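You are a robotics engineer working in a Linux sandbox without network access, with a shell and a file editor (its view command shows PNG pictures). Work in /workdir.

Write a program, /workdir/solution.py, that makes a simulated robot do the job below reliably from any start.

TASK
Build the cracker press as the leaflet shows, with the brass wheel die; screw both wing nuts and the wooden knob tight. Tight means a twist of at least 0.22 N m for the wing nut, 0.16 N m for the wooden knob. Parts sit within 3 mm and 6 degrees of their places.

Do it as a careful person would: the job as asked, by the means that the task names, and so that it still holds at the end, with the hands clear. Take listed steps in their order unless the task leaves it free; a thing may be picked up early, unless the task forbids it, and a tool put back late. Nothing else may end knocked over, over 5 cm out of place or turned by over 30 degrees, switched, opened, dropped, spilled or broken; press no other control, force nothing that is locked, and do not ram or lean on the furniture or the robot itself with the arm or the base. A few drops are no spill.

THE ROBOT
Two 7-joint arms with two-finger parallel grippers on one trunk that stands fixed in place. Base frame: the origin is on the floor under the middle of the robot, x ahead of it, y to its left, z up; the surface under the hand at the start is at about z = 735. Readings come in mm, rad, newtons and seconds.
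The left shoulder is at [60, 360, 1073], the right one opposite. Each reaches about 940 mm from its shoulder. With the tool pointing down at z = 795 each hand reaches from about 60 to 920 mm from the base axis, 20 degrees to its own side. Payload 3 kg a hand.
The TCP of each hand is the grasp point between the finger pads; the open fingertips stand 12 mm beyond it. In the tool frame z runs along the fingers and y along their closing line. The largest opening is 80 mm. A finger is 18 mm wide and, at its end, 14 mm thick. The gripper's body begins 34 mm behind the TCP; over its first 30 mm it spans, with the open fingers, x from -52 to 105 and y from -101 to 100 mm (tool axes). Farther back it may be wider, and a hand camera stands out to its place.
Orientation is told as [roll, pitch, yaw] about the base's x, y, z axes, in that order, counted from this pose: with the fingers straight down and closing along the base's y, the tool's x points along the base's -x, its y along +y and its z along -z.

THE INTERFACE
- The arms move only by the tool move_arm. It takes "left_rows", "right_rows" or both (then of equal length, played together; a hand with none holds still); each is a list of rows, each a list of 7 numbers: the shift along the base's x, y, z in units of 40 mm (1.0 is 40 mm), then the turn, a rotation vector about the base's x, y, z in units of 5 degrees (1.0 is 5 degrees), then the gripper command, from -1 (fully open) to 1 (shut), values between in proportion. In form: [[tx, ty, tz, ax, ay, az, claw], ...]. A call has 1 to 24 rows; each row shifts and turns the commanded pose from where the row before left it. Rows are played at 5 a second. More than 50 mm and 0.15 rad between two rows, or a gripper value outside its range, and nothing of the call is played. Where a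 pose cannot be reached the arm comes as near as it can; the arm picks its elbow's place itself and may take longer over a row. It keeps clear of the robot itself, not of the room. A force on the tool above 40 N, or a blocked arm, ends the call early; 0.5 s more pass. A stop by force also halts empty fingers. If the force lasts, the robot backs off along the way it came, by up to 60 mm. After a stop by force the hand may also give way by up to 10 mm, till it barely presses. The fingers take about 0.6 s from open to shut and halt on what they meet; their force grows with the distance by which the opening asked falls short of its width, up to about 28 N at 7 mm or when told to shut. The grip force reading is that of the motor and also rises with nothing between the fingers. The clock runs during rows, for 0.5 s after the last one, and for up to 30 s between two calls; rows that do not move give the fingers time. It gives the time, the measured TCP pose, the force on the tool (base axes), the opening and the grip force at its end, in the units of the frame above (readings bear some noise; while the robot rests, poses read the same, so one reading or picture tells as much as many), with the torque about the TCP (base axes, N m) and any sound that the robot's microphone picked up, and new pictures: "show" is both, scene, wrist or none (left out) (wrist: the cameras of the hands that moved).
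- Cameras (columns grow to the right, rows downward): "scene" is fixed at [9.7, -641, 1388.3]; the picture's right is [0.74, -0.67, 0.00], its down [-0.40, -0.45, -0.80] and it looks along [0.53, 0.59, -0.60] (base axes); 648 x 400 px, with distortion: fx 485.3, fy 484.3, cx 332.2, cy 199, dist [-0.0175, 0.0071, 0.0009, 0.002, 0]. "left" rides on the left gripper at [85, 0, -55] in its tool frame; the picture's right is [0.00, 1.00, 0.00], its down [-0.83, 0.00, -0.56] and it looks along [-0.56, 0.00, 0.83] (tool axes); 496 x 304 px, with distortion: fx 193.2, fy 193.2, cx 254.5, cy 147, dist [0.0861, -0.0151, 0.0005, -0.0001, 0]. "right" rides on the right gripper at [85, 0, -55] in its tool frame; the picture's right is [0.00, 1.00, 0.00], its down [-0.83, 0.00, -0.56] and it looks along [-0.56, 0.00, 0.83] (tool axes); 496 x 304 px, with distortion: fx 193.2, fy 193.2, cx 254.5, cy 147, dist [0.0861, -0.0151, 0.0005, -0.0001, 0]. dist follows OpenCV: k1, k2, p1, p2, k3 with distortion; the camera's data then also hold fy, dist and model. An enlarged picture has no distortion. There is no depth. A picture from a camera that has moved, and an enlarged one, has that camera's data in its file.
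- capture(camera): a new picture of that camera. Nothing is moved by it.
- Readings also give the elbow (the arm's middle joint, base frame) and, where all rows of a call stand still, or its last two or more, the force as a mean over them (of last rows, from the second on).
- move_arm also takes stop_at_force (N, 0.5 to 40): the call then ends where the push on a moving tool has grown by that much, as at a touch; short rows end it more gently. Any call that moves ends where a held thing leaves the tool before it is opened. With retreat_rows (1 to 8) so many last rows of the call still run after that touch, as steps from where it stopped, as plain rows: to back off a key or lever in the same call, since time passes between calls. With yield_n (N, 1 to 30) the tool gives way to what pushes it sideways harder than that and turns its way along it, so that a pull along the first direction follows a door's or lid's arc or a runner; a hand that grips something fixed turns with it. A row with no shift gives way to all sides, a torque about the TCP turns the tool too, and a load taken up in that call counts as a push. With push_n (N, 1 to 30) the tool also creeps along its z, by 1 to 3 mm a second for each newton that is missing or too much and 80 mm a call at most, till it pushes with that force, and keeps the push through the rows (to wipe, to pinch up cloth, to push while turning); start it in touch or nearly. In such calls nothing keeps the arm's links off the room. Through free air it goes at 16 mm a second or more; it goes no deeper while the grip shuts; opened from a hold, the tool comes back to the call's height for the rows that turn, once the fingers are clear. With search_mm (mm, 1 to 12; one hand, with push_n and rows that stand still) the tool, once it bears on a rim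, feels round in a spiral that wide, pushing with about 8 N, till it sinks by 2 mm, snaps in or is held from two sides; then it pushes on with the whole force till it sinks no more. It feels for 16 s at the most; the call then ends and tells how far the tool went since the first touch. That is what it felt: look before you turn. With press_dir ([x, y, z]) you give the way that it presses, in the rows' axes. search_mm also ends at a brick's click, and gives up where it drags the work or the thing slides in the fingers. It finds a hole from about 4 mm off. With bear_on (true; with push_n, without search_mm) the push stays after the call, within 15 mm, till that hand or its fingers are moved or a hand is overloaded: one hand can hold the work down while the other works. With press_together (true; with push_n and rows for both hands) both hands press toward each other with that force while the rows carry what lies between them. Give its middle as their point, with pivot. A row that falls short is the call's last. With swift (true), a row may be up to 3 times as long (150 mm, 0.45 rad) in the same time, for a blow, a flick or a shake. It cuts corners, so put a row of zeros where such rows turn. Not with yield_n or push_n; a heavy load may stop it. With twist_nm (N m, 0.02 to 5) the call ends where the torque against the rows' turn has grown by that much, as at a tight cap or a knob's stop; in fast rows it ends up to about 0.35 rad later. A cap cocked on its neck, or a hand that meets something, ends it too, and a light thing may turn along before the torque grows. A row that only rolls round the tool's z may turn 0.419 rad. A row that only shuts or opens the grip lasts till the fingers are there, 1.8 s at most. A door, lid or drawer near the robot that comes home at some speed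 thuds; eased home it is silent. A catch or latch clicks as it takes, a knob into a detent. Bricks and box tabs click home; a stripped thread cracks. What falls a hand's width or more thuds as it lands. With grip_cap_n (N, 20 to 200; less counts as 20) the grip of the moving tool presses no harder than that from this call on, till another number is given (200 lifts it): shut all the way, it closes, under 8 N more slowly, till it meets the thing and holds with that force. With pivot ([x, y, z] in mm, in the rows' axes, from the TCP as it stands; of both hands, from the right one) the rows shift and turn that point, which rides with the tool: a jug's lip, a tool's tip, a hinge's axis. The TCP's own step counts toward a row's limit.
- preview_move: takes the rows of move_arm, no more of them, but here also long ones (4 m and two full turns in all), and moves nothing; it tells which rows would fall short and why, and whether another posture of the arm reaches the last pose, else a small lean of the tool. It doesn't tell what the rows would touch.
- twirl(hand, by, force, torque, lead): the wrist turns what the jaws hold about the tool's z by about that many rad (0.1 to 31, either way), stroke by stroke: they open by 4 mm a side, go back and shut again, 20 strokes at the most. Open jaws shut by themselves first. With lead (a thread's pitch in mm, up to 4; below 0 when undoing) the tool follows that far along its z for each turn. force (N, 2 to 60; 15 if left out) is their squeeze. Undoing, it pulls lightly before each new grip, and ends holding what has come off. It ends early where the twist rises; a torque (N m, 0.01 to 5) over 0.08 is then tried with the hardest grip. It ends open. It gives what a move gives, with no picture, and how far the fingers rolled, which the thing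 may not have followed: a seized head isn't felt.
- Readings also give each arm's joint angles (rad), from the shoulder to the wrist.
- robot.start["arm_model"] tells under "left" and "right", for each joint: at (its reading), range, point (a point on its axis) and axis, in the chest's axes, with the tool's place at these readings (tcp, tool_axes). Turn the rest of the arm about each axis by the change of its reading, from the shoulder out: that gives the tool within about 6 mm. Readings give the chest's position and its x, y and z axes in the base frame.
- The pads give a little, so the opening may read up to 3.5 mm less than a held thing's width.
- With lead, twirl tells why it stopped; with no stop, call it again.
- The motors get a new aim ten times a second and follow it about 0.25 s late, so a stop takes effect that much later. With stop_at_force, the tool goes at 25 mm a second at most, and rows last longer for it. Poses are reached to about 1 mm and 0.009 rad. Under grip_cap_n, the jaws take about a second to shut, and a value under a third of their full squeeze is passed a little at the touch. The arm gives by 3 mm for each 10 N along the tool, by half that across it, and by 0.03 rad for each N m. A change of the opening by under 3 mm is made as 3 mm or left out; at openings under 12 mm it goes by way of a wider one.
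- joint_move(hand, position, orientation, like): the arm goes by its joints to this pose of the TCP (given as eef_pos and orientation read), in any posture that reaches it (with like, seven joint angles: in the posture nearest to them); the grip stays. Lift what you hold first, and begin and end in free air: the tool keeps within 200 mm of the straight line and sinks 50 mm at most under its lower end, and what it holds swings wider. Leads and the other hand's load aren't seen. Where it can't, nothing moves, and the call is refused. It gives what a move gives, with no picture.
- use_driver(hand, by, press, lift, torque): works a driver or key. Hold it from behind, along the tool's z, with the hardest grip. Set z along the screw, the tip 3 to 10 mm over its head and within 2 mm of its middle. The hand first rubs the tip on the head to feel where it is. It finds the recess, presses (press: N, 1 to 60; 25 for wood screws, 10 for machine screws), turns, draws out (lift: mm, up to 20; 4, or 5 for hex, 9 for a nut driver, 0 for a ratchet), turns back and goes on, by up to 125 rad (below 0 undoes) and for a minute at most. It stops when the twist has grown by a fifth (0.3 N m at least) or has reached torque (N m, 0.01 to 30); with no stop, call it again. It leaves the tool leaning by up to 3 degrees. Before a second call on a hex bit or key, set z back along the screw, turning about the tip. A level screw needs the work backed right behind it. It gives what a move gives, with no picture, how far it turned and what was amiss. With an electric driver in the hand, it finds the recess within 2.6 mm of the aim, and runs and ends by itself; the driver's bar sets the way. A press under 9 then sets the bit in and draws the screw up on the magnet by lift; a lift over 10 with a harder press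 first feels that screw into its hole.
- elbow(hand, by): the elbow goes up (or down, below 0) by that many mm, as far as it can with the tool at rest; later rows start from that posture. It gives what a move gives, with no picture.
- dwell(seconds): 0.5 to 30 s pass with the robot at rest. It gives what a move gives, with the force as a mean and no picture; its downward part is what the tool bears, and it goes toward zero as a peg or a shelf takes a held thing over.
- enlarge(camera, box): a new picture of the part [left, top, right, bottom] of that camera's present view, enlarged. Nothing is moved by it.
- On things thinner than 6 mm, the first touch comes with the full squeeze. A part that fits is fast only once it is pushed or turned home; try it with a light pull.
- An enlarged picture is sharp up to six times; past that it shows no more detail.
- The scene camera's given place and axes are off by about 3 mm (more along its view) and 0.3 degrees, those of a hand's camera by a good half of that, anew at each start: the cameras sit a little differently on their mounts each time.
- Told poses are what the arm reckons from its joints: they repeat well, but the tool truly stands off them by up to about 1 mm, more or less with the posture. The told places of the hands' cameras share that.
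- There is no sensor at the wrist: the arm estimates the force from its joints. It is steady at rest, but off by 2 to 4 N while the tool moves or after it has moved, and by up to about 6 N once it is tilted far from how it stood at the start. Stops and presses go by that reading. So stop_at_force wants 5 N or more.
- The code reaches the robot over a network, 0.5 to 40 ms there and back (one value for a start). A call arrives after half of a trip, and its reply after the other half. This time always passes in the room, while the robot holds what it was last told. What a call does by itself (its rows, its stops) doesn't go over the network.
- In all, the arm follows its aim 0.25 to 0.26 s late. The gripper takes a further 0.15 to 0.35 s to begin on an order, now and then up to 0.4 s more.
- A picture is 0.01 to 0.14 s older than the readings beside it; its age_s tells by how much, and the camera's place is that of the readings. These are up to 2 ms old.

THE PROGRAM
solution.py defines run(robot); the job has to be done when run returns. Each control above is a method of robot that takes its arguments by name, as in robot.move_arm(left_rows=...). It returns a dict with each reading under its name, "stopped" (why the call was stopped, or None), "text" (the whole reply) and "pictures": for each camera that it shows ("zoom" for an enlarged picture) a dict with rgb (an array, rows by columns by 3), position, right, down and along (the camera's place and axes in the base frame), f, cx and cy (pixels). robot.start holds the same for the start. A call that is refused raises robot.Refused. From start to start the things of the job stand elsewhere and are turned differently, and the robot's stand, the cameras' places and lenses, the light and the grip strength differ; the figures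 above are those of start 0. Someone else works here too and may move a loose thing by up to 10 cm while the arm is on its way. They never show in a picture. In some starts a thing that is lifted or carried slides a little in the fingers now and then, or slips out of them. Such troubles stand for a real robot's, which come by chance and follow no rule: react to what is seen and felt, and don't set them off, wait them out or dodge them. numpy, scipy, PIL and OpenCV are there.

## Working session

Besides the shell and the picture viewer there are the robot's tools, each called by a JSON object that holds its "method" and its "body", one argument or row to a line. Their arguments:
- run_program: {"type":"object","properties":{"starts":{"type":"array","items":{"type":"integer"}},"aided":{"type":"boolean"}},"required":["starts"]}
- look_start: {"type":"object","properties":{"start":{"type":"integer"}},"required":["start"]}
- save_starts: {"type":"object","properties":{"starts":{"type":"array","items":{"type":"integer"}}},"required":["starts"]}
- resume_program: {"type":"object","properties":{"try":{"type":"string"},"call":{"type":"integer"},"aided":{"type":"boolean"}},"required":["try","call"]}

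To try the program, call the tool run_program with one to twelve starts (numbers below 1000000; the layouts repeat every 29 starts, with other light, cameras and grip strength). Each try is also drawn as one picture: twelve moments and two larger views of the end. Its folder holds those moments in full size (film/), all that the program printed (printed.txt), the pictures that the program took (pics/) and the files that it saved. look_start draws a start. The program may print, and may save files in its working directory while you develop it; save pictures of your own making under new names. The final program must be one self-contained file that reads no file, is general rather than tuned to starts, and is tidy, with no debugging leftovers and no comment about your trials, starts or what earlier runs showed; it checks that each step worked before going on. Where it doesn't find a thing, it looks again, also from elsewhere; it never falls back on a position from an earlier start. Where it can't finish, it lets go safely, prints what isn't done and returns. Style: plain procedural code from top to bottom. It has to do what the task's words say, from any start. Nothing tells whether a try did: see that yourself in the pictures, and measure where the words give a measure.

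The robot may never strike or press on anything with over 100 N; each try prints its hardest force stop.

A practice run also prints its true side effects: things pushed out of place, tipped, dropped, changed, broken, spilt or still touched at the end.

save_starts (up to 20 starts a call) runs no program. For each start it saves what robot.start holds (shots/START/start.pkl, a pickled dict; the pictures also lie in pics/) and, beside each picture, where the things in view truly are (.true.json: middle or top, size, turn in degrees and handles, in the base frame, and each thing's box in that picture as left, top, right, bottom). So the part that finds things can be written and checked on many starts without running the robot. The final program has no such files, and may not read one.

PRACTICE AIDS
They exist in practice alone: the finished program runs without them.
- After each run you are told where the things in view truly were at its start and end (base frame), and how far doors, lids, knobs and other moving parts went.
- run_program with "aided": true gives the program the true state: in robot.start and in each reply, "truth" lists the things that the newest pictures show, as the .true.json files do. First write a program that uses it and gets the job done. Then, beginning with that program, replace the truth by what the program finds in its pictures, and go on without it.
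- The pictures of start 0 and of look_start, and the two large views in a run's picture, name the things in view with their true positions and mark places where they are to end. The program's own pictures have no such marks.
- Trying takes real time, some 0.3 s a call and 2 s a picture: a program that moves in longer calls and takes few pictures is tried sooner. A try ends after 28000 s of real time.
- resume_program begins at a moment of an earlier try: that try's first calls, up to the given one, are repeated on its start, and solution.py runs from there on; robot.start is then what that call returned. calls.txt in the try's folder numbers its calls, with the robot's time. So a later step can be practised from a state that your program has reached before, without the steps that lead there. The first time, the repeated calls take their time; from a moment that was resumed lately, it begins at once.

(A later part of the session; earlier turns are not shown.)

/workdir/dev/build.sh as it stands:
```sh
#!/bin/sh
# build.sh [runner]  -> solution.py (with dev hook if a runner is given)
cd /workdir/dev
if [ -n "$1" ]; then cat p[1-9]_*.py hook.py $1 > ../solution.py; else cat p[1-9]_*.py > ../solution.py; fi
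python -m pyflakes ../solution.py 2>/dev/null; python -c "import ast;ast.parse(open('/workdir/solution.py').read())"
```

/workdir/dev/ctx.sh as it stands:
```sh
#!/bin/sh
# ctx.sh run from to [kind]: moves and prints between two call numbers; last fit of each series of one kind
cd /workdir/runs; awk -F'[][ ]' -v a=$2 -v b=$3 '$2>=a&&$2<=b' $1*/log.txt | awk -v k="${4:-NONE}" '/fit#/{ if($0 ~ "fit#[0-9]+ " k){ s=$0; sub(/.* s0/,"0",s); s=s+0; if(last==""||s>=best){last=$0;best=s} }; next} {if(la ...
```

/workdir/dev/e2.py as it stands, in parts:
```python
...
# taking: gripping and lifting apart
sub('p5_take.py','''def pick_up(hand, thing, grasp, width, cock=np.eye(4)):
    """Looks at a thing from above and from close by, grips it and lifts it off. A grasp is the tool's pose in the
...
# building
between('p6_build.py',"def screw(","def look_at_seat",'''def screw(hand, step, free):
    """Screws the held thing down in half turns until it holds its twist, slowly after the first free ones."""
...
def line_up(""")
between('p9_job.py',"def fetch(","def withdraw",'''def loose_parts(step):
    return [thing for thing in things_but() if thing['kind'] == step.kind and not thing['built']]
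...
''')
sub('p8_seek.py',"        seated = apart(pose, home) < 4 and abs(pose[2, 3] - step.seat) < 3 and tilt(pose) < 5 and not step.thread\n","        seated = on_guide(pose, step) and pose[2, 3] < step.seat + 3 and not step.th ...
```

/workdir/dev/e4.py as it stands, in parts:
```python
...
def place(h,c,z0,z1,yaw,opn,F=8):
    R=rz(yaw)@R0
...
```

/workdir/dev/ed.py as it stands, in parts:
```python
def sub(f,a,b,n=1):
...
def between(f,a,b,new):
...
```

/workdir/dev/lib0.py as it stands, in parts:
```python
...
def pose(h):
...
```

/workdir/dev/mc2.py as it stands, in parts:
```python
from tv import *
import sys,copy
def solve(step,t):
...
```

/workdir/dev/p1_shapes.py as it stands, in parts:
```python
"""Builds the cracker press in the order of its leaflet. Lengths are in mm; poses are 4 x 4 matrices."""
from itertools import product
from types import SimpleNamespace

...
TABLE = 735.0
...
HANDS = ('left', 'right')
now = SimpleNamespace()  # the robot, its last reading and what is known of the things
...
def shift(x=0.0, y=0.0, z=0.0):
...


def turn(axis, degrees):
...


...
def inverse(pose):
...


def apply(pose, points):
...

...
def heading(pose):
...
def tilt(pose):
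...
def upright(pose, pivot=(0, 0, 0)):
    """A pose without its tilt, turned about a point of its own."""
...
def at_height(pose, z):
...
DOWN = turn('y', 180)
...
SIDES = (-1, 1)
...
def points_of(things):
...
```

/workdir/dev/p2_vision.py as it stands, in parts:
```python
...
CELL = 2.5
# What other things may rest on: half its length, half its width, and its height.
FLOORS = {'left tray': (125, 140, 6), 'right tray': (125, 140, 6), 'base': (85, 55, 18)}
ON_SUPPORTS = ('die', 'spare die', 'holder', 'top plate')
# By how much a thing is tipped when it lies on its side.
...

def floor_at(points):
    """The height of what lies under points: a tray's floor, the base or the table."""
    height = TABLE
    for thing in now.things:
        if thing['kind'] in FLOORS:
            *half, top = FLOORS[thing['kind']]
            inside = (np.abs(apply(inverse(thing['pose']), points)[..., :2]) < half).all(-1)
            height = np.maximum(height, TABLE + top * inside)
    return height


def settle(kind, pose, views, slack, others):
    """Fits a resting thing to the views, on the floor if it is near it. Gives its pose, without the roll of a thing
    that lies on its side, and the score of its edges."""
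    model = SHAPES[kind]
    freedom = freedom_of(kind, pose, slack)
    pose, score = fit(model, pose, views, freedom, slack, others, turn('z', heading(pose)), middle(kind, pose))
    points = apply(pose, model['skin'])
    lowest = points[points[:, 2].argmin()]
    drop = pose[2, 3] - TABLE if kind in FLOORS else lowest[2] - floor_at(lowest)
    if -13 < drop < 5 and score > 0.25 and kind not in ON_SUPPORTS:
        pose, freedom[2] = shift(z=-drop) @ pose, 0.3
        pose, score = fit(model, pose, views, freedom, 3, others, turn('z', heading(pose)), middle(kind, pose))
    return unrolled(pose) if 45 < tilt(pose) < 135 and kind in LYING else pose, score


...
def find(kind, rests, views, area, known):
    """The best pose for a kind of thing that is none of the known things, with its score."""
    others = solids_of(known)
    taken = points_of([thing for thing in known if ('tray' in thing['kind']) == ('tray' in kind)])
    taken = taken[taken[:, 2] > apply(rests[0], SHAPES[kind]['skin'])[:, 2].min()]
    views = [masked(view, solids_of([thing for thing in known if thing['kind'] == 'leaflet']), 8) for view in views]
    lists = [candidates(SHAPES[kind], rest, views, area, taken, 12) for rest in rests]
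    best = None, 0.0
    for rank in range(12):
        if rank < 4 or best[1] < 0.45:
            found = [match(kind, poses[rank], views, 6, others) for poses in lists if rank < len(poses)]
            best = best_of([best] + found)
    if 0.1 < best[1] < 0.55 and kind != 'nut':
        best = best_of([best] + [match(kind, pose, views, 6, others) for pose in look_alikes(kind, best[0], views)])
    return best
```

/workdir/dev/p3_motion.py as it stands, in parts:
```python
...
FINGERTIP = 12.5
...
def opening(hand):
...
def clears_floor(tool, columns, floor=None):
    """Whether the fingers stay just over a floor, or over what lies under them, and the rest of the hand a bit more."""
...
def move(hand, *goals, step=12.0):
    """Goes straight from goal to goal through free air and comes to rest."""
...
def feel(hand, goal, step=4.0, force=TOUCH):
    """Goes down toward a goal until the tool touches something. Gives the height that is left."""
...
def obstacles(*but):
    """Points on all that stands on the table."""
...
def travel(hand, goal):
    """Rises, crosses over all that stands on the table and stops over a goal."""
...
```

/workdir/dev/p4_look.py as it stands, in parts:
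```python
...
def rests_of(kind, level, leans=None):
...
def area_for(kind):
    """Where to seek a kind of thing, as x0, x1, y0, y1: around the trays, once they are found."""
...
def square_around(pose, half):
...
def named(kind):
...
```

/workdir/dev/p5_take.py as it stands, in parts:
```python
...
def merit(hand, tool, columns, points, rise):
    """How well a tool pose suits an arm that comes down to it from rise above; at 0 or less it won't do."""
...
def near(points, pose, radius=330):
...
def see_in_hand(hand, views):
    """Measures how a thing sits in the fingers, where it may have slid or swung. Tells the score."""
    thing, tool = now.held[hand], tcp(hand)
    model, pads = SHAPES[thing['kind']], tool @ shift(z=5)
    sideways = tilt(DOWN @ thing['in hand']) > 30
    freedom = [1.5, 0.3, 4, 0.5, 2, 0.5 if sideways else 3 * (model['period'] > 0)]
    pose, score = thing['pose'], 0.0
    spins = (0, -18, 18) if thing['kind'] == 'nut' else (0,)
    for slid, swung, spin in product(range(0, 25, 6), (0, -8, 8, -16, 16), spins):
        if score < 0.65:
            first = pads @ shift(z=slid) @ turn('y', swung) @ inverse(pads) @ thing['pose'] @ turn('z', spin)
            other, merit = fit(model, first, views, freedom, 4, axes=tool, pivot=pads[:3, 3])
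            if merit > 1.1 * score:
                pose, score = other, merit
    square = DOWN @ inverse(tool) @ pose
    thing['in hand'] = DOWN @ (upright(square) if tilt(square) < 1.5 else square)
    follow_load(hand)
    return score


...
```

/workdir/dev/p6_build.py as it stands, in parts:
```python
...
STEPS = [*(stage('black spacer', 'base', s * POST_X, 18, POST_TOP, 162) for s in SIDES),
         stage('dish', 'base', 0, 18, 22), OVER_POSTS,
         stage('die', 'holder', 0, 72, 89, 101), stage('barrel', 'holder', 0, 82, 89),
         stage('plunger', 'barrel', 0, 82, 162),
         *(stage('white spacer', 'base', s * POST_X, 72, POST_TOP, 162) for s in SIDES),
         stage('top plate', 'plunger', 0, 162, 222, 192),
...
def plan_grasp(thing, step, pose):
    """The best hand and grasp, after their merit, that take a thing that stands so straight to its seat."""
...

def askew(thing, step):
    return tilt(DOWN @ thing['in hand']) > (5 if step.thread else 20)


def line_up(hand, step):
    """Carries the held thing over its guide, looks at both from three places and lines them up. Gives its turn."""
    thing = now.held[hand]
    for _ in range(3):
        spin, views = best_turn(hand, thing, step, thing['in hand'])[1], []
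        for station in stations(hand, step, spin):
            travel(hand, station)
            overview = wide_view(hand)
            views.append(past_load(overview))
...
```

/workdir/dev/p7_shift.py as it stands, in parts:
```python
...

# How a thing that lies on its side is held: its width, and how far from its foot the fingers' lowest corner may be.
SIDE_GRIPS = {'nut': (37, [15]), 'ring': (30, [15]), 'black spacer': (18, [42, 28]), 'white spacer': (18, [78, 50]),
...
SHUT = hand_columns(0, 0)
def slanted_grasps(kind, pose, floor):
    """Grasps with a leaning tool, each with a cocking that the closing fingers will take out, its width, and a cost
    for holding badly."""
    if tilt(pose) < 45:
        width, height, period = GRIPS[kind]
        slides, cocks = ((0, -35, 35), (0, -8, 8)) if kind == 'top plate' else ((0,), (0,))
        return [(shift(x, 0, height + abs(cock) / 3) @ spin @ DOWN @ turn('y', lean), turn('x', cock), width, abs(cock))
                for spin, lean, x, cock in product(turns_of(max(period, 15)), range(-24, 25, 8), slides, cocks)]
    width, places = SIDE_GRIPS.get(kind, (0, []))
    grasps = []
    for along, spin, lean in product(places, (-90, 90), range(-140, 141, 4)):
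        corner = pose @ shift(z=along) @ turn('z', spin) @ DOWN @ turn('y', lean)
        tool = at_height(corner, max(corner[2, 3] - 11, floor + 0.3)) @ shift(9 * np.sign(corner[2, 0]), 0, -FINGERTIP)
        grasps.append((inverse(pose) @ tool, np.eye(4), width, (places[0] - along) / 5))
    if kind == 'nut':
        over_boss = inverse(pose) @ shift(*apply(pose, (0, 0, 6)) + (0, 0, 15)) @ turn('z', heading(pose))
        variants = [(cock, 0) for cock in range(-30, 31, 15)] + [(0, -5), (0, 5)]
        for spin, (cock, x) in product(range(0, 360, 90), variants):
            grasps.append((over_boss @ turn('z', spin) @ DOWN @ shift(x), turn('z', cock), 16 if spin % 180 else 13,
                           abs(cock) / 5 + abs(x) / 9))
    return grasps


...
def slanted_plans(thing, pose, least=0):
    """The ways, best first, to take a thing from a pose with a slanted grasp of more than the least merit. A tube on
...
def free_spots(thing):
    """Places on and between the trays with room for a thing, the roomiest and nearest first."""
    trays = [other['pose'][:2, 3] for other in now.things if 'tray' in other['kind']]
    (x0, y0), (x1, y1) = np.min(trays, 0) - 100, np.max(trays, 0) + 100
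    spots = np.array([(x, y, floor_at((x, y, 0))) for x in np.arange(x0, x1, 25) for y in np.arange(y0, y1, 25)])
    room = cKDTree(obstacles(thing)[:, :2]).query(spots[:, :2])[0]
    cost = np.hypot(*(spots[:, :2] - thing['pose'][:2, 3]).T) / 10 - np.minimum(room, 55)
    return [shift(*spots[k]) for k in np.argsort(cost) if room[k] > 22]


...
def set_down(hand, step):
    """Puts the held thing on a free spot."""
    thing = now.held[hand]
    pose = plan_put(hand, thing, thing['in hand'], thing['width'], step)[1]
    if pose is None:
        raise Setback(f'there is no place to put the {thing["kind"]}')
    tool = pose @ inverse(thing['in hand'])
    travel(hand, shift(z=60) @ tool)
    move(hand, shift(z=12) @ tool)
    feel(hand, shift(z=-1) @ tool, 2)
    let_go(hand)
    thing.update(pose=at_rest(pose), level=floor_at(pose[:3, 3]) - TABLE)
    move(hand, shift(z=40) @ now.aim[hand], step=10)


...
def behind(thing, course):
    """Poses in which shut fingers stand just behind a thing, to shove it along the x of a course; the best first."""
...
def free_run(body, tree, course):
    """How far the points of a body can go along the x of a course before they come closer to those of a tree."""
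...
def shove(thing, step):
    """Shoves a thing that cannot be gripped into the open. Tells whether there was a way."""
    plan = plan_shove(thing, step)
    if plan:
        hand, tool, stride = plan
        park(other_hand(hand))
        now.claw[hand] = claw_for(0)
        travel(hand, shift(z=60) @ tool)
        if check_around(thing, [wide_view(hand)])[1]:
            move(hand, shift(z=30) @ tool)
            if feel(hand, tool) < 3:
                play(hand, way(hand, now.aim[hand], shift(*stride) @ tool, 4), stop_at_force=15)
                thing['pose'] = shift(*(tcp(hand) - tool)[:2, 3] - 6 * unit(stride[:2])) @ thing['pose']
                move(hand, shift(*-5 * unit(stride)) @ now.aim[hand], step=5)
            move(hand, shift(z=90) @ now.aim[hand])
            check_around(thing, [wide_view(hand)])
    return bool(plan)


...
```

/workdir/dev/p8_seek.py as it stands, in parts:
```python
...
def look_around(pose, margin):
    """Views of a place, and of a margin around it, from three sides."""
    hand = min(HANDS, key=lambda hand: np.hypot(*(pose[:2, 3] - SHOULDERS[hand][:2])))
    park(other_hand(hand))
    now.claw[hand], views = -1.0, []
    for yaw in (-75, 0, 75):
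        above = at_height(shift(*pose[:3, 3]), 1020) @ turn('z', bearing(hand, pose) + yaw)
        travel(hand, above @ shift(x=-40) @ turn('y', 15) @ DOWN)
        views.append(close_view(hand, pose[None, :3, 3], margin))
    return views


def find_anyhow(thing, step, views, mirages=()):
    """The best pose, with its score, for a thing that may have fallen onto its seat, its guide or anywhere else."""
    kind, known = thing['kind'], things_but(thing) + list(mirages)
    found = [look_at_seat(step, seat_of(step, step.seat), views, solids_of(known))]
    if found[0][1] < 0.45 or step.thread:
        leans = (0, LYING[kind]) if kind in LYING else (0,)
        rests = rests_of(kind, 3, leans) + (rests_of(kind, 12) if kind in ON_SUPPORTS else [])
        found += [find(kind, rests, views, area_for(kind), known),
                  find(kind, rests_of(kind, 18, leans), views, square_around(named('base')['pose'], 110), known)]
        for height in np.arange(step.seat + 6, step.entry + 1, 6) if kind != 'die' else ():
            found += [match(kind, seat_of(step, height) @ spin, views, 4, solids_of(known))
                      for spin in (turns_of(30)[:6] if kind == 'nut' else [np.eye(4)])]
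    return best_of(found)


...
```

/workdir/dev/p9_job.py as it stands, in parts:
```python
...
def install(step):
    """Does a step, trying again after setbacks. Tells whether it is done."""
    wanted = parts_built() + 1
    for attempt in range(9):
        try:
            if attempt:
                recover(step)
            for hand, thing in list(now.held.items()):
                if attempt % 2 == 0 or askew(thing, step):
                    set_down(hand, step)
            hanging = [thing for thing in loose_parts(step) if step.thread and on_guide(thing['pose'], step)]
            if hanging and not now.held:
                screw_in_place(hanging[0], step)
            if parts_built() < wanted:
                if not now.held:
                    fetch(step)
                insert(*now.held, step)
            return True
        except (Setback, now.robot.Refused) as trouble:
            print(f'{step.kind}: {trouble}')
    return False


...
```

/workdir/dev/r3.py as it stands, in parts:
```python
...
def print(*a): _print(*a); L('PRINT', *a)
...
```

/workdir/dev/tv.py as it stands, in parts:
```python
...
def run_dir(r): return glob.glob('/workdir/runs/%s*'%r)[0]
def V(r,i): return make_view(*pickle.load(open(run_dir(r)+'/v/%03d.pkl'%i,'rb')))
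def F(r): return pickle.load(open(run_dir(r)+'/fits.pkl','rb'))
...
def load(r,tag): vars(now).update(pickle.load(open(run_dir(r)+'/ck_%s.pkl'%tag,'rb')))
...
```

```bash
cd /workdir/dev; mkdir -p bak; cp p[1-9]_*.py bak/; cat > e.py <<'EOF'
from ed import *
# 1 lying grips
sub('p7_shift.py', """        tool = at_height(corner, max(corner[2, 3] - 11, floor + 0.3)) @ shift(9 * np.sign(corner[2, 0]), 0, -FINGERTIP)
        grasps.append(""", """        tool = corner @ shift(-9 * np.sign(corner[:3, 0] @ pose[:3, 2]), 0, -FINGERTIP)
        lowest = apply(tool, [(9 * s, 0, FINGERTIP) for s in SIDES])[:, 2].min()
        tool = shift(z=max(corner[2, 3] - 11, floor + 0.3) - lowest) @ tool
        grasps.append(""")
sub('p7_shift.py', "and how far from its foot the fingers' lowest corner may be.", "and how far from its foot the fingertips' far corner may be.")
# 2 floors
sub('p2_vision.py', """# What other things may rest on: half its length, half its width, and its height.
FLOORS = {'left tray': (125, 140, 6), 'right tray': (125, 140, 6), 'base': (85, 55, 18)}
""", """# What other things may rest on: half its length, half its width, and the height of its top when it is in its place.
FLOORS = {'left tray': (125, 140, 6), 'right tray': (125, 140, 6), 'base': (85, 55, 18), 'holder': (70, 29, 72),
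          'top plate': (70, 26, 174)}
""")
between('p2_vision.py', 'def floor_at(points):', 'def settle(', '''def floors():
    return [thing for thing in now.things if thing['kind'] in FLOORS and (thing['built'] or 'tray' in thing['kind'])]


def floor_at(points, but=None):
    """The height of what lies under points: a part of the press, a tray's floor or the table."""
    height, points = TABLE, np.asarray(points)
    for thing in floors():
        *half, top = FLOORS[thing['kind']]
        over = (np.abs(apply(inverse(thing['pose']), points)[..., :2]) < half).all(-1)
        over &= (points[..., 2] > TABLE + top - 25) & (thing['kind'] != but)
        height = np.maximum(height, TABLE + top * over)
    return height


''')
sub('p2_vision.py', """    drop = pose[2, 3] - TABLE if kind in FLOORS else lowest[2] - floor_at(lowest)
    if -13 < drop < 5 and score > 0.25 and kind not in ON_SUPPORTS:
""", """    drop = lowest[2] - floor_at(lowest, kind)
    if -13 < drop < (-0.5 if kind in ON_SUPPORTS else 5) and score > 0.25:
""")
sub('p2_vision.py', "['skin'])[:, 2].min()]\n    views = [masked", "['skin'])[:, 2].min() + 1]\n    views = [masked")
sub('p7_shift.py', "floor_at((x, y, 0))", "floor_at((x, y, TABLE))")
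sub('p8_seek.py', """        found += [find(kind, rests, views, area_for(kind), known),
                  find(kind, rests_of(kind, 18, leans), views, square_around(named('base')['pose'], 110), known)]
""", """        found.append(find(kind, rests, views, area_for(kind), known))
        found += [find(kind, rests_of(kind, FLOORS[part['kind']][2], leans), views, square_around(part['pose'], 110), known)
                  for part in floors() if part['built']]
""")
# 3
sub('p8_seek.py', """        travel(hand, above @ shift(x=-40) @ turn('y', 15) @ DOWN)
""", """        with suppress(Setback):
            travel(hand, above @ shift(x=-40) @ turn('y', 15) @ DOWN)
""")
sub('p8_seek.py', '''from three sides."""''', '''from three sides or from as near to them as an arm gets."""''')
sub('p1_shapes.py', "from itertools import product\n", "from contextlib import suppress\nfrom itertools import product\n")
# 5
between('p6_build.py', 'def askew(thing, step):', 'def line_up(', '''def askew(hand, step):
    """Whether the held thing has swung or slid too far in the fingers to be put on."""
    thing = now.held[hand]
    return tilt(DOWN @ thing['in hand']) > (5 if step.thread else 20) or opening(hand) < thing['width'] - 2.5


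''')
sub('p6_build.py', 'askew(thing, step):\n        raise', 'askew(hand, step):\n        raise')
sub('p9_job.py', """            for hand, thing in list(now.held.items()):
                if attempt % 2 == 0 or askew(thing, step):""", """            for hand in list(now.held):
                if attempt % 2 == 0 or askew(hand, step):""")
sub('p5_take.py', 'range(0, 25, 6)', 'range(0, 31, 6)')
sub('p7_shift.py', """    move(hand, shift(z=12) @ tool)
    feel(hand, shift(z=-1) @ tool, 2)
""", """    move(hand, shift(z=30) @ tool)
    if feel(hand, shift(z=8) @ tool) < 1.5:
        feel(hand, shift(z=-1) @ tool, 2)
""")
EOF
python e.py; cat tv.py; cat stock.py; cd ../runs; ls | tail -30; grep -h "mv . .*w[0-9.]* .*" 030_start7/log.txt | awk '{print}' | head -5
```

```text
import pickle,glob,json,time,sys
from PIL import Image
for _f in sorted(glob.glob('/workdir/dev/p[1-9]_*.py')): exec(compile(open(_f).read(),_f,'exec'))
def tool(pos,ori):
    T=shift(*pos); T[:3,:3]=Rotation.from_euler('xyz',ori).as_matrix(); return T@DOWN
def campose(p):
    T=shift(*p['position']); T[:3,:3]=Rotation.from_matrix(np.array([p['right'],p['down'],p['along']]).T).as_matrix(); return T
NOM=shift(85,0,-55); NOM[:3,:3]=Rotation.from_matrix(np.array([[0,1,0],[-.8265,0,-.563],[-.563,0,.8265]]).T).as_matrix()
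def draw(view,items,s=2,crop=None):
    im=cv2.resize(np.clip(view['rgb']*130,0,255).astype(np.uint8),None,fx=s,fy=s,interpolation=cv2.INTER_CUBIC)
    for model,pose,*o in items:
        e=seen_outline(model,pose,view,o[0] if o else [])
        for u,v in project(view,apply(pose,e[:,:3]))[0]: cv2.circle(im,(int(round((u+.5)*s-.5)),int(round((v+.5)*s-.5))),1 if s>1 else 0,(0,255,0),-1)
    if crop: im=im[crop[1]*s:crop[3]*s,crop[0]*s:crop[2]*s]
    return im
def grid(ims,cols,out='/workdir/dev/m.png'):
    h=max(i.shape[0] for i in ims); w=max(i.shape[1] for i in ims); rows=(len(ims)+cols-1)//cols
    W=np.zeros((h*rows,w*cols,3),np.uint8)
    for k,i in enumerate(ims): W[(k//cols)*h:(k//cols)*h+i.shape[0],(k%cols)*w:(k%cols)*w+i.shape[1]]=i
    Image.fromarray(W).save(out)
def logs(): 
    for d in sorted(glob.glob('/workdir/runs/010_*')+glob.glob('/workdir/runs/009_*')):
        log,tr=pickle.load(open(d+'/log.pkl','rb')); yield int(d.split('start')[1]),log,tr

NAMES={'press base':'base','steel drip dish':'dish','short black spacer':'black spacer','long white spacer':'white spacer','die holder':'holder','red top plate':'top plate','brass wheel die':'die','steel ribbon die':'spare die','press barrel':'barrel','plunger':'plunger','blue stop ring':'ring','wing nut':'nut','wooden knob':'knob','press parts tray':'left tray','press fittings tray':'right tray'}
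def views_of(log):
    mount={};wood={}
    for h in HANDS:
        e=[e for e in log if e['hand']==h and e['tag']=='wide0'][0]; wood[h]=np.median(e['pic']['rgb'],(0,1))
        e=[e for e in log if e['hand']==h and e['tag']=='fingers'][0]
        P,sc=fit(finger_shape(e['w']),np.eye(4),[make_view(e['pic'],NOM,[],wood[h])],[3,3,3,0,0,0],4); mount[h]=inverse(P)@NOM
    out=[]
    for e in log:
        if e['tag'].startswith('wide'):
            T=tool(e['pos'],e['ori']); out.append(make_view(e['pic'],T@mount[e['hand']],placed(fingers(e['w']),T),wood[e['hand']]))
    return out
def true_pose(t):
    return shift(t['centre'][0],t['centre'][1],t['centre'][2]-t['size'][2]/2)@turn('z',t['yaw'])
np.set_printoptions(precision=2,suppress=True,linewidth=200)
def run_dir(r): return glob.glob('/workdir/runs/%s*'%r)[0]
def V(r,i): return make_view(*pickle.load(open(run_dir(r)+'/v/%03d.pkl'%i,'rb')))
def F(r): return pickle.load(open(run_dir(r)+'/fits.pkl','rb'))
def show(r,specs,cols=2,s=2,out='/workdir/dev/m.png'):
    """specs: list of (view id, [fit numbers])"""
    f=F(r); grid([draw(V(r,i),[(SHAPES[f[k]['kind']],f[k]['out'],f[k]['others']) for k in ks],s) for i,ks in specs],cols,out)
def load(r,tag): vars(now).update(pickle.load(open(run_dir(r)+'/ck_%s.pkl'%tag,'rb')))
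def crop(view,items,point,half=40,s=5):
    u,v=project(view,np.array([point],float))[0][0].round().astype(int); H,W=view['clear'].shape
    u=int(np.clip(u,half,W-half)); v=int(np.clip(v,half,H-half))
    return draw(view,items,s,(u-half,v-half,u+half,v+half))
from tv import *
import sys
out={}
for s,log,tr in logs():
    if s%2!=int(sys.argv[1]): continue
    views=views_of(log); now.things=[]
    globals()['survey']=lambda p: views
    import tv; tv.survey=lambda p: views
    t=time.process_time(); take_stock()
    truth={(t['name'],tuple(t['centre'])):t for e in log for t in e.get('truth') or []}
    bad=[]
    for th in now.things:
        c=[t for t in truth.values() if NAMES.get(t['name'])==th['kind']]
        if c:
            e=min(np.linalg.norm(middle(th['kind'],th['pose'])[:2]-t['centre'][:2]) for t in c)
            z=min(c,key=lambda t:np.linalg.norm(middle(th['kind'],th['pose'])[:2]-t['centre'][:2]))['centre'][2]-middle(th['kind'],th['pose'])[2]
            if e>3 or abs(z)>3 and 'tray' not in th['kind']: bad.append((th['kind'],round(e),round(z)))
    print(s,len(now.things),bad,'cpu %.0f'%(time.process_time()-t),flush=True)
    pickle.dump(now.things,open('/workdir/dev/stock/%d.pkl'%s,'wb'))
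026_start4
026_start5
027_start1
027_start3
027_start4
027_start5
028_start12
028_start4
028_start5
028_start6
029_start10
029_start11
029_start13
029_start14
029_start2
029_start7
029_start8
029_start9
030_start0
030_start15
030_start7
030_start8
031_start16
031_start17
031_start18
031_start19
032_start45
032_start46
032_start47
032_start48
[1 3s]    mv l 9 (431.4 300.5 1040.1 y0.1 t12.0) w80.0 F [-0.9  0.3  1.2] Mz-0.02 q7 8   
[5 5s]    mv r 4 (430.3 -300.4 1053.9 y-0.1 t12.0) w80.0 F [-0.7  0.3  0.6] Mz0.11 q7 6   
[9 7s]    mv l 6 (519.1 169.9 1040.3 y0.1 t14.8) w80.0 F [-1.5 -0.1  1. ] Mz0.10 q7 19   
[11 9s]    mv r 6 (520.4 -169.8 1039.6 y0.3 t15.0) w80.0 F [-0.4  0.  -1.8] Mz0.04 q7 18   
[13 11s]    mv l 8 (610.0 390.0 1039.5 y-0.1 t15.0) w80.0 F [-2.7 -0.1  0.1] Mz-0.23 q7 -3   
```

```bash
cd /workdir/dev; sed -i 's/TABLE + top - 25/TABLE + top - 15/' p2_vision.py; cat > t.py <<'EOF'
import re,glob
# opening drift between grip and line-up in natural runs
for d in sorted(glob.glob('/workdir/runs/02[89]*')+glob.glob('/workdir/runs/030*')):
    w0=None; out=[]
    for l in open(d+'/log.txt'):
        m=re.search(r'mv (.) (\d+) .* w([\d.]+) F',l)
        if m:
            w=float(m.group(3))
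            if "'stop_at_force': 25" in l: w0=prev
            if w0 and "'stop_at_force': 12" in l:
                out.append(round(w-w0,1)); w0=None
            prev=w
    print(d[-11:],out)
EOF
python t.py
cat > t2.py <<'EOF'
from mc2 import *
load('032_start48','fail')
for t in now.things: print(t['kind'],t['pose'][:3,3].round(),round(heading(t['pose'])),round(tilt(t['pose'])),t['built'],t['lost'])
EOF
python t2.py
```

```text
028_start12 [-0.4, 0.0, 0.0, 0.0, 0.0, -0.4, 0.0, 0.0, 0.0, -0.4, 0.0, 0.0, 0.0, 0.0]
/028_start4 [0.0, 0.0, 0.0, 0.0, 0.0, 0.0, 0.0, 0.0, 0.0, 0.0, 0.0, 0.0, 0.0, 0.0]
/028_start5 [0.0, 0.0, 0.0, 0.0, 0.0, 0.0, 0.0, 0.0, 0.0, 0.0, -0.1, 0.0, 0.0, 0.0]
/028_start6 [0.0, 0.0, 0.0, 0.0, 0.0, 0.0, 0.0, 0.0, 0.0, 0.0, -0.3, 0.0, 0.0, 0.0]
029_start10 [0.0, 0.0, 0.0, 0.0, 0.0, 0.0, 0.0, 0.0, 0.0, 0.0, -0.2, 0.0, 0.0, -0.4]
029_start11 [0.0, -0.2, 0.0, -0.2, 0.0, 0.0, -0.2, -0.2, -0.2, 0.0, 0.0, -0.4, 0.0, 0.0]
029_start13 [0.0, 0.0, 0.0, 0.0, -0.3, 0.0, 0.0, -0.3, 0.0, -0.3, 0.0, 0.0, 0.0, 0.0]
029_start14 [0.0, 0.0, 0.0, 0.0, 0.0, 0.0, -0.3, 0.0, 0.0, 0.0, 0.0, -0.3, 0.0, 0.0]
/029_start2 [0.0, 0.0, 0.0, 0.0, 0.0, 0.0, -0.3, 0.0, 0.0, 0.0, 0.0, 0.0, 0.0, 0.0]
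/029_start7 [0.0, 0.0, 0.0, 0.0, 0.0, 0.0, 0.0, 0.0, -0.2, 0.0, -0.3, 0.0, 0.0]
/029_start8 [0.0, 0.0, 0.0, 0.0, 0.0, 0.0, 0.0, 0.0, 0.0, 0.0]
/029_start9 [0.0, 0.0, 0.0, 0.0, 0.0, 0.0, 0.0, 0.0, 0.0, 0.0, 0.0, 0.0, 0.0, 0.0]
/030_start0 [0.0, 0.0, 0.0, -0.2, 0.0, 0.0, 0.0, 0.0, 0.0, 0.0, 0.0, 0.0, 0.0, 0.0]
030_start15 [0.0, 0.0, 0.0, 0.0]
/030_start7 [0.0, 0.0, -0.2, 0.0, 0.0, 0.0, -3.3, 0.0, -0.2, 0.0, 0.0, 0.0, 0.0, 0.0, 0.0]
/030_start8 [0.0, 0.0, 0.0, 0.0, 0.0, 0.0, 0.0, 0.0, 0.0, 0.0, 0.0, 0.0, 0.0, 0.0]
leaflet [847. -57. 741.] 3 0 False False
base [624.  58. 735.] 113 0 True False
left tray [653. 339. 735.] -90 0 False False
right tray [ 648. -232.  735.] -84 0 False False
ring [ 580. -270.  741.] 0 0 False False
die [624.  58. 807.] 63 0 True False
top plate [724. 101. 733.] 125 1 False True
holder [624.  57. 799.] 113 0 True False
knob [ 623. -337.  741.] 0 0 False False
white spacer [645.   6. 807.] -37 0 True False
white spacer [602. 109. 807.] -42 0 True False
plunger [625.  57. 817.] 115 0 True False
barrel [624.  58. 817.] 93 0 True False
spare die [ 622. -157.  746.] 0 0 False False
dish [624.  58. 753.] -152 0 True False
black spacer [602. 109. 753.] -7 0 True False
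black spacer [645.   6. 753.] -32 0 True False
nut [ 553. -209.  749.] -49 90 False False
nut [ 502. -263.  743.] -8 91 False False
```

```bash
cd /workdir/runs; grep -n "checkpoint [56]" 030_start7/log.txt; a=$(grep "checkpoint 5" 030_start7/log.txt | sed 's/^\[\([0-9]*\).*/\1/'); b=$(grep "checkpoint 6" 030_start7/log.txt | sed 's/^\[\([0-9]*\).*/\1/'); ../dev/ctx.sh 030_start7 $a $b plunger 170; for r in 031_start16 031_start17 031_start18 031_start19 032_start45 032_start46 032_start47 032_start48; do grep -H "plunger" $r/printed.txt; done
```

```text
489:[198 336s] ==== checkpoint 5 real 784
644:[263 492s] ==== checkpoint 6 real 1201
[198 336s] look_at_seat -> ('(678.5 -113.9 816.5 h59.3 t0.0)', (0.68)) cpu 0.0
[198 336s] ==== checkpoint 5 real 784
[199 339s]    mv r 9 (727.9 -339.5 916.7 y47.2 t0.0) w22.6 q7 -44   
[200 339s] fit#324 plunger [75] (728.2 -340.3 739.9 h41.1 t0.0) moved [-0.9 -0.6 -1.1] s0.74 err [ 0.2 -0.3 -1.1] yaw 126 tilt 0
[201 340s]    mv r 2 (728.1 -340.4 919.0 y40.9 t0.1) w22.6 q7 -38   
[202 340s] fit#328 plunger [76] (728.1 -340.5 742.4 h36.4 t0.0) moved [-0.4 -0.   1.3] s0.79 err [ 0.1 -0.5  1.4] yaw 126 tilt 0
[203 341s]    mv r 3 (728.7 -340.1 898.6 y36.8 t0.1) w22.6 q7 -34   
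[204 344s]    mv r 9 (728.9 -340.0 858.1 y36.8 t0.1) w22.6 q7 -34 {7.0}  
[205 345s]    mv r 1 (728.9 -340.1 858.1 y36.8 t0.1) w9.8 q7 -34   
[206 346s]    mv r 4 (728.3 -340.0 887.7 y36.8 t0.1) w6.6 q7 -34 {25}  
[207 351s]    mv r 20 (653.6 -89.0 1058.6 y134.3 t0.2) w6.5 q7 -105   
[210 354s]    mv r 12 (696.0 -84.7 1059.0 y59.8 t0.2) w6.5 q7 -33   
[213 354s] fit#359 plunger [79, 81] (690.3 -94.6 928.1 h60.3 t6.1) moved [-5.1  0.2  3.1] s0.54 err [-1.  -3.2 14.7] yaw 150 tilt 0
[214 357s]    mv r 6 (680.2 -112.2 1038.4 y59.8 t0.2) w6.5 q7 -35   
[216 358s]    mv r 2 (679.7 -112.2 1031.5 y60.3 t0.2) w6.5 q7 -36   
[217 363s]    mv r 22 (681.0 -111.9 963.8 y60.3 t0.5) w6.5 q7 -35 {12} STOP the force on the tool changed by as much as was asked; the commanded p 
[218 380s]    mv r 2 (680.5 -111.8 962.7 y60.8 t0.2) w6.6 q7 -36 {'push_n': 8, 'search_mm': 4}  
[218 380s] 
[219 382s]    mv r 8 (680.2 -111.5 962.8 y60.3 t0.7) w6.6 q7 -35 {12} STOP the force on the tool changed by as much as was asked; the commanded p 
[220 399s]    mv r 2 (680.5 -112.6 962.5 y59.0 t0.4) w6.7 q7 -34 {'push_n': 8, 'search_mm': 4}  
[220 399s] 
[221 401s]    mv r 8 (679.3 -113.3 1033.6 y60.0 t0.2) w6.6 q7 -36   
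[221 401s] PRINT plunger: the plunger does not go on
[222 404s]    mv r 14 (653.1 -88.0 1071.6 y134.8 t0.3) w6.6 q7 -105   
[225 408s]    mv r 12 (698.1 -82.0 1072.0 y60.3 t0.3) w6.6 q7 -34   
[228 408s] fit#392 plunger [85, 87] (697.9 -84.6 929.5 h63.0 t0.3) moved [ 1.1 -0.7  1.1] s0.52 err [ 0.6 -0.3  7.5] yaw 165 tilt 2
[229 411s]    mv r 7 (680.1 -111.5 1040.1 y58.1 t1.5) w6.6 q7 -34   
[231 412s]    mv r 2 (680.6 -110.1 1032.1 y57.5 t1.9) w6.6 q7 -34   
[232 417s]    mv r 22 (681.6 -110.2 966.2 y57.6 t2.0) w6.6 q7 -33 {12} STOP the force on the tool changed by as much as was asked; the commanded p 
[233 434s]    mv r 2 (680.0 -110.7 965.1 y57.3 t1.9) w6.6 q7 -33 {'push_n': 8, 'search_mm': 4}  
[233 434s] 
[234 436s]    mv r 9 (680.1 -111.3 964.9 y57.8 t2.2) w6.6 q7 -33 {12} STOP the force on the tool changed by as much as was asked; the commanded p 
[235 453s]    mv r 2 (681.3 -111.6 963.6 y58.6 t2.3) w6.6 q7 -34 {'push_n': 8, 'search_mm': 4}  
[235 453s] 
[236 455s]    mv r 8 (680.2 -111.9 1036.6 y57.6 t1.8) w6.6 q7 -34   
[236 455s] PRINT plunger: the plunger does not go on
[236 455s] plan_put right -> ((10.8), '(578.3 -67.1 735.0 h105.0 t0.0)') cpu 0.3
[237 458s]    mv r 9 (577.4 -64.6 1029.7 y102.2 t1.6) w6.6 q7 -71   
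[238 461s]    mv r 14 (578.0 -64.2 881.6 y102.6 t1.5) w6.6 q7 -68   
[239 462s]    mv r 9 (578.7 -64.0 881.6 y102.6 t1.6) w6.6 q7 -68 {7.0} STOP the force on the tool changed by as much as was asked; the commanded p 
[240 463s]    mv r 1 (577.5 -65.2 881.6 y102.6 t2.0) w18.6 q7 -68   
[241 465s]    mv r 6 (577.0 -64.0 921.6 y102.6 t2.0) w18.6 q7 -69   
[242 466s]    mv r 3 (578.1 -67.2 925.1 y104.9 t0.5) w22.6 q7 -70   
[243 466s] fit#399 plunger [89] (576.8 -67.1 737.2 h111.7 t0.0) moved [0.4 1.4 2.2] s0.68 err [-0.2 -1.1  2.2] yaw -151 tilt 0
[244 467s]    mv r 3 (576.6 -67.0 913.1 y112.8 t0.2) w22.6 q7 -77   
[245 467s] fit#403 plunger [90] (576.7 -66.8 736.9 h118.4 t0.0) moved [-0.5  0.   1.9] s0.77 err [-0.3 -0.8  1.9] yaw -151 tilt 0
[246 469s]    mv r 3 (575.6 -66.4 893.1 y115.9 t0.2) w22.6 q7 -79   
[247 471s]    mv r 9 (575.8 -66.8 850.6 y116.4 t0.1) w22.6 q7 -78 {7.0}  
[248 472s]    mv r 1 (575.9 -66.8 850.6 y116.4 t0.1) w9.8 q7 -78   
[249 474s]    mv r 4 (576.2 -66.3 879.9 y116.4 t0.0) w9.8 q7 -79 {25}  
[250 477s]    mv r 12 (654.3 -88.5 1057.4 y135.1 t0.2) w9.8 q7 -106   
[253 480s]    mv r 13 (696.5 -82.4 1058.0 y60.3 t0.3) w9.8 q7 -34   
[256 480s] fit#424 plunger [93, 95] (697.2 -82.0 941.7 h60.6 t0.4) moved [ 0.3 -0.4  0.7] s0.71 err [-0.2 -0.3 -0.3] yaw 150 tilt 0
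[257 484s]    mv r 7 (679.1 -112.0 1025.0 y59.4 t0.2) w9.8 q7 -35   
[259 485s]    mv r 2 (679.0 -111.8 1018.3 y59.4 t0.2) w9.8 q7 -35   
[260 490s]    mv r 22 (678.5 -112.0 932.6 y59.4 t0.2) w9.8 q7 -34 {12}  
[261 491s]    mv r 1 (678.5 -112.0 932.6 y59.4 t0.2) w21.8 q7 -34   
[262 492s]    mv r 5 (678.4 -111.9 981.8 y59.4 t0.2) w21.8 q7 -34   
[263 492s] fit#427 plunger [97] (678.2 -111.7 817.1 h59.6 t0.0) moved [-1.1  0.   0.1] s0.74 err [0.2 0.3 0.1] yaw 149 tilt 0
[263 492s] look_at_seat -> ('(678.2 -111.7 817.1 h59.6 t0.0)', (0.52)) cpu 0.0
[263 492s] ==== checkpoint 6 real 1201
[263 492s] plan_put left -> ((7.1), '(578.3 132.9 741.0 h-75.0 t0.0)') cpu 0.9
[263 492s] plan_shift -> ('left', '(0.0 0.0 87.0 y-0.0 t0.0)', 18) cpu 2.0
031_start19/printed.txt:plunger: the plunger slipped out of the fingers
032_start45/printed.txt:plunger: the plunger does not go on
032_start45/printed.txt:plunger: the plunger does not go on
032_start47/printed.txt:plunger: the plunger slipped out of the fingers
032_start48/printed.txt:plunger: the plunger slipped out of the fingers
```

```bash
cd /workdir/dev; cat > t2.py <<'EOF'
from mc2 import *
load('032_start48','fail')
thing=named('top plate'); thing['lost']=False; thing['pose']=at_height(upright(thing['pose']),735); step=STEPS[9]
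pose, points = thing['pose'], near(obstacles(thing), thing['pose'], 600)
tree = cKDTree(points)
def passes(hand, tool): return clears_floor(tool, SHUT) and merit(hand, tool, SHUT, points, 180) > 0
def handy(place): return plan_grasp(thing, step, place)[0] > 2 or slanted_plans(thing, place, 2)
for yaw in range(0,360,15):
    course=turn('z',yaw+113); run=free_run(points_of([thing]), tree, course)
    ok=[l for l in (35,65,95,135,185,245,300) if l<=run and handy(shift(*(l-8)*course[:3,0])@pose)]
    tools=list(behind(thing,course)); n=[sum(passes(h,t) for t in tools) for h in HANDS]
    far=0
    for t in tools:
        for h in HANDS:
            l=0
            while l<run and passes(h,shift(*l*course[:3,0])@t): l+=10
            far=max(far,l)
    print((yaw+113)%360,run,ok,len(tools),n,far)
EOF
time python t2.py
```

```text
113 40 [] 237 [np.int64(0), np.int64(0)] 0
128 40 [] 236 [np.int64(0), np.int64(0)] 0
143 20 [] 237 [np.int64(0), np.int64(0)] 0
158 10 [] 235 [np.int64(0), np.int64(0)] 0
173 10 [] 228 [np.int64(0), np.int64(0)] 0
188 10 [] 229 [np.int64(2), np.int64(0)] 10
203 10 [] 222 [np.int64(1), np.int64(0)] 10
218 10 [] 223 [np.int64(8), np.int64(0)] 10
233 10 [] 222 [np.int64(14), np.int64(0)] 10
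248 10 [] 226 [np.int64(22), np.int64(0)] 10
263 20 [] 227 [np.int64(25), np.int64(0)] 20
278 40 [] 236 [np.int64(41), np.int64(0)] 40
293 190 [] 237 [np.int64(42), np.int64(0)] 160
308 100 [] 236 [np.int64(35), np.int64(0)] 100
323 80 [] 237 [np.int64(7), np.int64(0)] 80
338 100 [] 235 [np.int64(0), np.int64(0)] 0
353 50 [] 228 [np.int64(0), np.int64(0)] 0
8 60 [] 229 [np.int64(0), np.int64(0)] 0
23 90 [65] 222 [np.int64(0), np.int64(0)] 0
38 60 [] 223 [np.int64(0), np.int64(0)] 0
53 40 [] 222 [np.int64(0), np.int64(0)] 0
68 40 [] 226 [np.int64(1), np.int64(0)] 40
83 30 [] 227 [np.int64(0), np.int64(0)] 0
98 30 [] 236 [np.int64(0), np.int64(2)] 10
real	1m27.544s
user	1m18.369s
sys	0m8.475s
```

```bash
cd /workdir/dev; cat > t2.py <<'EOF'
from mc2 import *
load('032_start47','fail')
thing=named('ring'); step=STEPS[12]
import os
ids=sorted(int(f[:3]) for f in os.listdir(run_dir('032_start47')+'/v'))
print(ids[-20:], thing['pose'][:3,3], named('top plate')['pose'][:3,3])
EOF
python t2.py; grep -n "TEST DROP ring" ../runs/032_start47/log.txt; grep "find_anyhow\|PRINT" ../runs/032_start47/log.txt | tail -22 | cut -c1-150; grep "fit#" ../runs/032_start47/log.txt | tail -3 | cut -c1-200
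```

```text
[236, 237, 238, 239, 240, 241, 242, 243, 244, 245, 246, 247, 248, 249, 250, 251, 252, 253, 254, 255] [643.74  34.49 973.16] [624.92  14.56 897.  ]
1366:[565 998s] TEST DROP ring (652.6 25.0 991.8 y19.1 t0.0)
[683 1336s] find_anyhow -> ('(624.9 14.6 909.0 h7.7 t0.0)', 0.0) cpu 0.9
[699 1356s] find_anyhow -> ('(624.2 14.9 939.0 h7.7 t0.0)', np.float64(0.09965018331663668)) cpu 37.3
[706 1399s] find_anyhow -> ('(662.3 -69.3 753.5 h107.0 t91.4)', np.float64(0.09659701339448382)) cpu 5.7
[706 1399s] find_anyhow -> ('(723.4 105.4 769.6 h-69.3 t90.1)', np.float64(0.09895987363265714)) cpu 35.4
[712 1440s] find_anyhow -> ('(624.9 14.6 909.0 h7.7 t0.0)', 0.0) cpu 0.6
[712 1440s] PRINT ring: no ring is to be found
[718 1452s] find_anyhow -> ('(621.0 -86.9 737.7 h0.0 t0.0)', np.float64(0.09841850524179517)) cpu 7.6
[725 1472s] find_anyhow -> ('(624.9 14.6 909.0 h7.7 t0.0)', 0.0) cpu 1.1
[725 1472s] find_anyhow -> ('(728.7 111.2 737.5 h0.0 t0.0)', np.float64(0.09566973288309312)) cpu 7.1
[732 1494s] find_anyhow -> ('(624.9 14.6 909.0 h7.7 t0.0)', 0.0) cpu 0.8
[748 1512s] find_anyhow -> ('(759.4 89.0 749.6 h161.7 t89.9)', np.float64(0.09669839461643702)) cpu 22.3
[750 1540s] PRINT ring: the left hand was stopped: the pose is out of its reach
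[752 1541s] PRINT ring: the left hand was stopped: the pose is out of its reach
[758 1549s] find_anyhow -> ('(620.6 -89.8 738.7 h-0.0 t0.0)', np.float64(0.09914662346321651)) cpu 7.8
[765 1570s] find_anyhow -> ('(624.9 14.6 909.0 h7.7 t0.0)', 0.0) cpu 0.5
[765 1570s] find_anyhow -> ('(717.9 68.8 735.4 h0.0 t0.0)', np.float64(0.0966451929238937)) cpu 5.0
[769 1585s] PRINT ring: the left hand was stopped: the pose is out of its reach
[771 1587s] PRINT ring: the left hand was stopped: the pose is out of its reach
[773 1588s] PRINT ring: the left hand was stopped: the pose is out of its reach
[779 1597s] find_anyhow -> ('(718.0 68.7 736.1 h-0.0 t0.0)', np.float64(0.08976645339622648)) cpu 5.2
[780 1605s] PRINT ring: the left hand was stopped: the pose is out of its reach
[780 1605s] PRINT NOT DONE 12
[779 1597s] fit#1122 ring [253, 254, 255] (625.3 12.9 944.6 h7.7 t0.0) moved [ 0.1 -1.7 -0.4] s0.15 err [-25.7 -14.1  35.6] yaw -64 tilt 0
[779 1597s] fit#1123 ring [253, 254, 255] (624.8 15.9 950.6 h7.7 t0.0) moved [ 0.1  1.4 -0.4] s0.14 err [-26.2 -11.1  41.6] yaw -64 tilt 0
[779 1597s] fit#1124 ring [253, 254, 255] (622.6 13.9 958.5 h7.7 t0.0) moved [-2.4 -0.3  1.5] s0.14 err [-28.4 -13.1  49.5] yaw -64 tilt 0
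```

```bash
cd /workdir/dev; grep "fit#.* ring" ../runs/032_start47/log.txt | awk '{print $1,$2,$5,$6,$7,$8,$9}' | uniq | sed -n '1,30p' | cut -c1-80; cat > t2.py <<'EOF'
from mc2 import *
load('032_start47','fail')
thing=named('ring'); step=STEPS[12]
f=F('032_start47')
sets=[]
for x in f:
    if x['kind']=='ring' and len(x['views'])>=3 and x['views'] not in sets: sets.append(x['views'])
for ids in sets[:3]:
    views=[V('032_start47',i) for i in ids]
    c=time.process_time(); pose,score=find_anyhow(thing,step,views); print(ids,pose[:3,3],tilt(pose),score,time.process_time()-c)
thing['pose']=pose; thing['lost']=False
print(plan_grasp(thing,step,pose)[:2], floor_at(pose[:3,3]))
EOF
python t2.py
```

```text
[115 198s] [47] (554.5 -404.4 738.1 h-0.0
[115 198s] [47] (553.9 -403.7 740.9 h-0.0
[159 259s] [65] (553.8 -402.7 738.3 h-0.0
[159 259s] [65] (554.8 -403.4 740.9 h-0.0
[175 290s] [70] (554.3 -403.0 737.7 h-0.0
[175 290s] [70] (555.2 -403.7 741.0 h-0.0
[556 985s] [157] (554.8 -403.2 739.3 h-0.0
[556 985s] [157] (554.6 -403.9 741.0 h0.0
[558 988s] [157, 158] (554.2 -403.5 740.7
[558 988s] [157, 158] (554.1 -403.6 741.0
[558 988s] [158] (554.1 -403.5 740.8 h-0.0
[558 988s] [158] (554.1 -403.6 741.0 h-0.0
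[576 1018s] [161, 162, 163] (624.8 14.1
[576 1018s] [161, 162, 163] (626.6 13.8
[576 1018s] [161, 162, 163] (623.9 14.5
[576 1018s] [161, 162, 163] (628.3 15.1
[576 1018s] [161, 162, 163] (626.1 16.3
[576 1018s] [161, 162, 163] (624.2 15.0
[576 1018s] [161, 162, 163] (624.4 13.1
[576 1018s] [161, 162, 163] (624.4 16.6
[576 1018s] [161, 162, 163] (623.5 13.3
[582 1037s] [164, 165, 166] (624.9 14.6
[582 1037s] [161, 162, 163] (624.8 14.1
[582 1037s] [161, 162, 163] (626.6 13.8
[582 1037s] [161, 162, 163] (623.9 14.5
[582 1037s] [161, 162, 163] (628.3 15.1
[582 1037s] [161, 162, 163] (626.1 16.3
[582 1037s] [161, 162, 163] (624.2 15.0
[582 1037s] [161, 162, 163] (624.4 13.1
[582 1037s] [161, 162, 163] (624.4 16.6
[161, 162, 163] [651.    26.67 908.67] 0.0 0.9061519611629889 11.975105792
[164, 165, 166] [624.92  14.56 909.  ] 0.0 0.0 0.8698186840000002
[167, 168, 169] [650.56  26.93 909.09] 3.1945284701301985e-06 0.5208766173161263 3.1020298779999997
(np.float64(7.1040650011119855), 'right') 909.0
```

```bash
cd /workdir/dev; cat plan.py | head -40; (timeout 500 python stock.py 0 > o0.txt 2>&1 &) ; timeout 500 python mc2.py bad1.pkl > o1.txt 2>&1; cat o0.txt; cat o1.txt | cut -c1-150
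```

```text
from tv import *
import sys,tv
if not any(s.kind=='nut' for s in STEPS): STEPS+=[stage('nut','base',-56,174,191,191),stage('nut','base',56,174,191,191),stage('ring','plunger',0,174,222,192),stage('knob','plunger',0,210,222,192)]
for f in sorted(glob.glob('stock/*.pkl'),key=lambda f:int(f[6:-4])):
    s=int(f[6:-4])
    if s%2!=int(sys.argv[1]): continue
    now.things=pickle.load(open(f,'rb')); now.held={}; [t.setdefault('lost',False) for t in now.things]; out=[]; t0=time.process_time()
    base=named('base')
    st=base_stride() ; set_pose(base,shift(*st)@base['pose'])
    if st.any(): out.append('base%s'%st)
    for step in STEPS:
        for k in range(4):
            loose=[t for t in now.things if t['kind']==step.kind and not t['built']]
            v,hand,grasp,thing=max([(*plan_grasp(t,step,t['pose']),t) for t in loose],key=lambda p:p[0])
            if hand:
                if v<3: out.append('%s tight %.1f'%(step.kind,v))
                break
            try:
                hand,grasp,cock,width=plan_shift(thing,step); tool=thing['pose']@grasp
                pose=plan_put(hand,thing,inverse(grasp),width,step)[1]
                out.append('%s:%s%d/%d>%d'%(step.kind[:5],hand[0],np.sign(tool[2,0])*(180-tilt(tool)),tilt(cock),tilt(pose)))
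                thing['pose']=at_rest(pose)
            except Setback as e:
                out.append('FAIL %s %s'%(step.kind,thing['pose'][:3,3].round())); break
        thing['pose']=seat_of(step,step.seat); thing['built']=True
    print(s,' '.join(out),'cpu %.0f'%(time.process_time()-t0),flush=True)
12 19 [('die', 1, 3), ('knob', 4, 1), ('spare die', 0, 3)] cpu 55
2 19 [('right tray', 3, 0), ('top plate', 3, 1)] cpu 43
0 19 [] cpu 26
10 19 [] cpu 24
0 10 nut t90 [544. -84. 743.] press True ['shove [-48.  44.] lean15 1s', 90, 14]
1 14 nut t90 [ 775. -102.  743.] press False ['none 29s']
2 3 nut t90 [667. -89. 743.] press True [92, 14]
3 12 white spacer t90 [920. 225. 744.] near False ['none 21s']
4 18 barrel t90 [770.  30. 759.] press False ['none 23s']
5 2 top plate t0 [916. 177. 741.] near False ['none 9s']
6 16 barrel t90 [654.  15. 759.] press True [0]
7 0 white spacer t90 [755. 116. 744.] near True [0]
8 7 top plate t0 [860. 193. 741.] near True ['shove [ 1. 35.] lean30 4s', 0]
9 9 ring t90 [ 428. -289.  756.] near True [102, 2]
10 0 plunger t97 [ 628. -120.  748.] press True [100, 2]
11 3 nut t0 [550. -22. 746.] press True ['shove [-19.  29.] lean42 16s']
```

```bash
cd /workdir/dev; pkill -f stock.py; ./build.sh r1.py
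```

```text
(no output)
```

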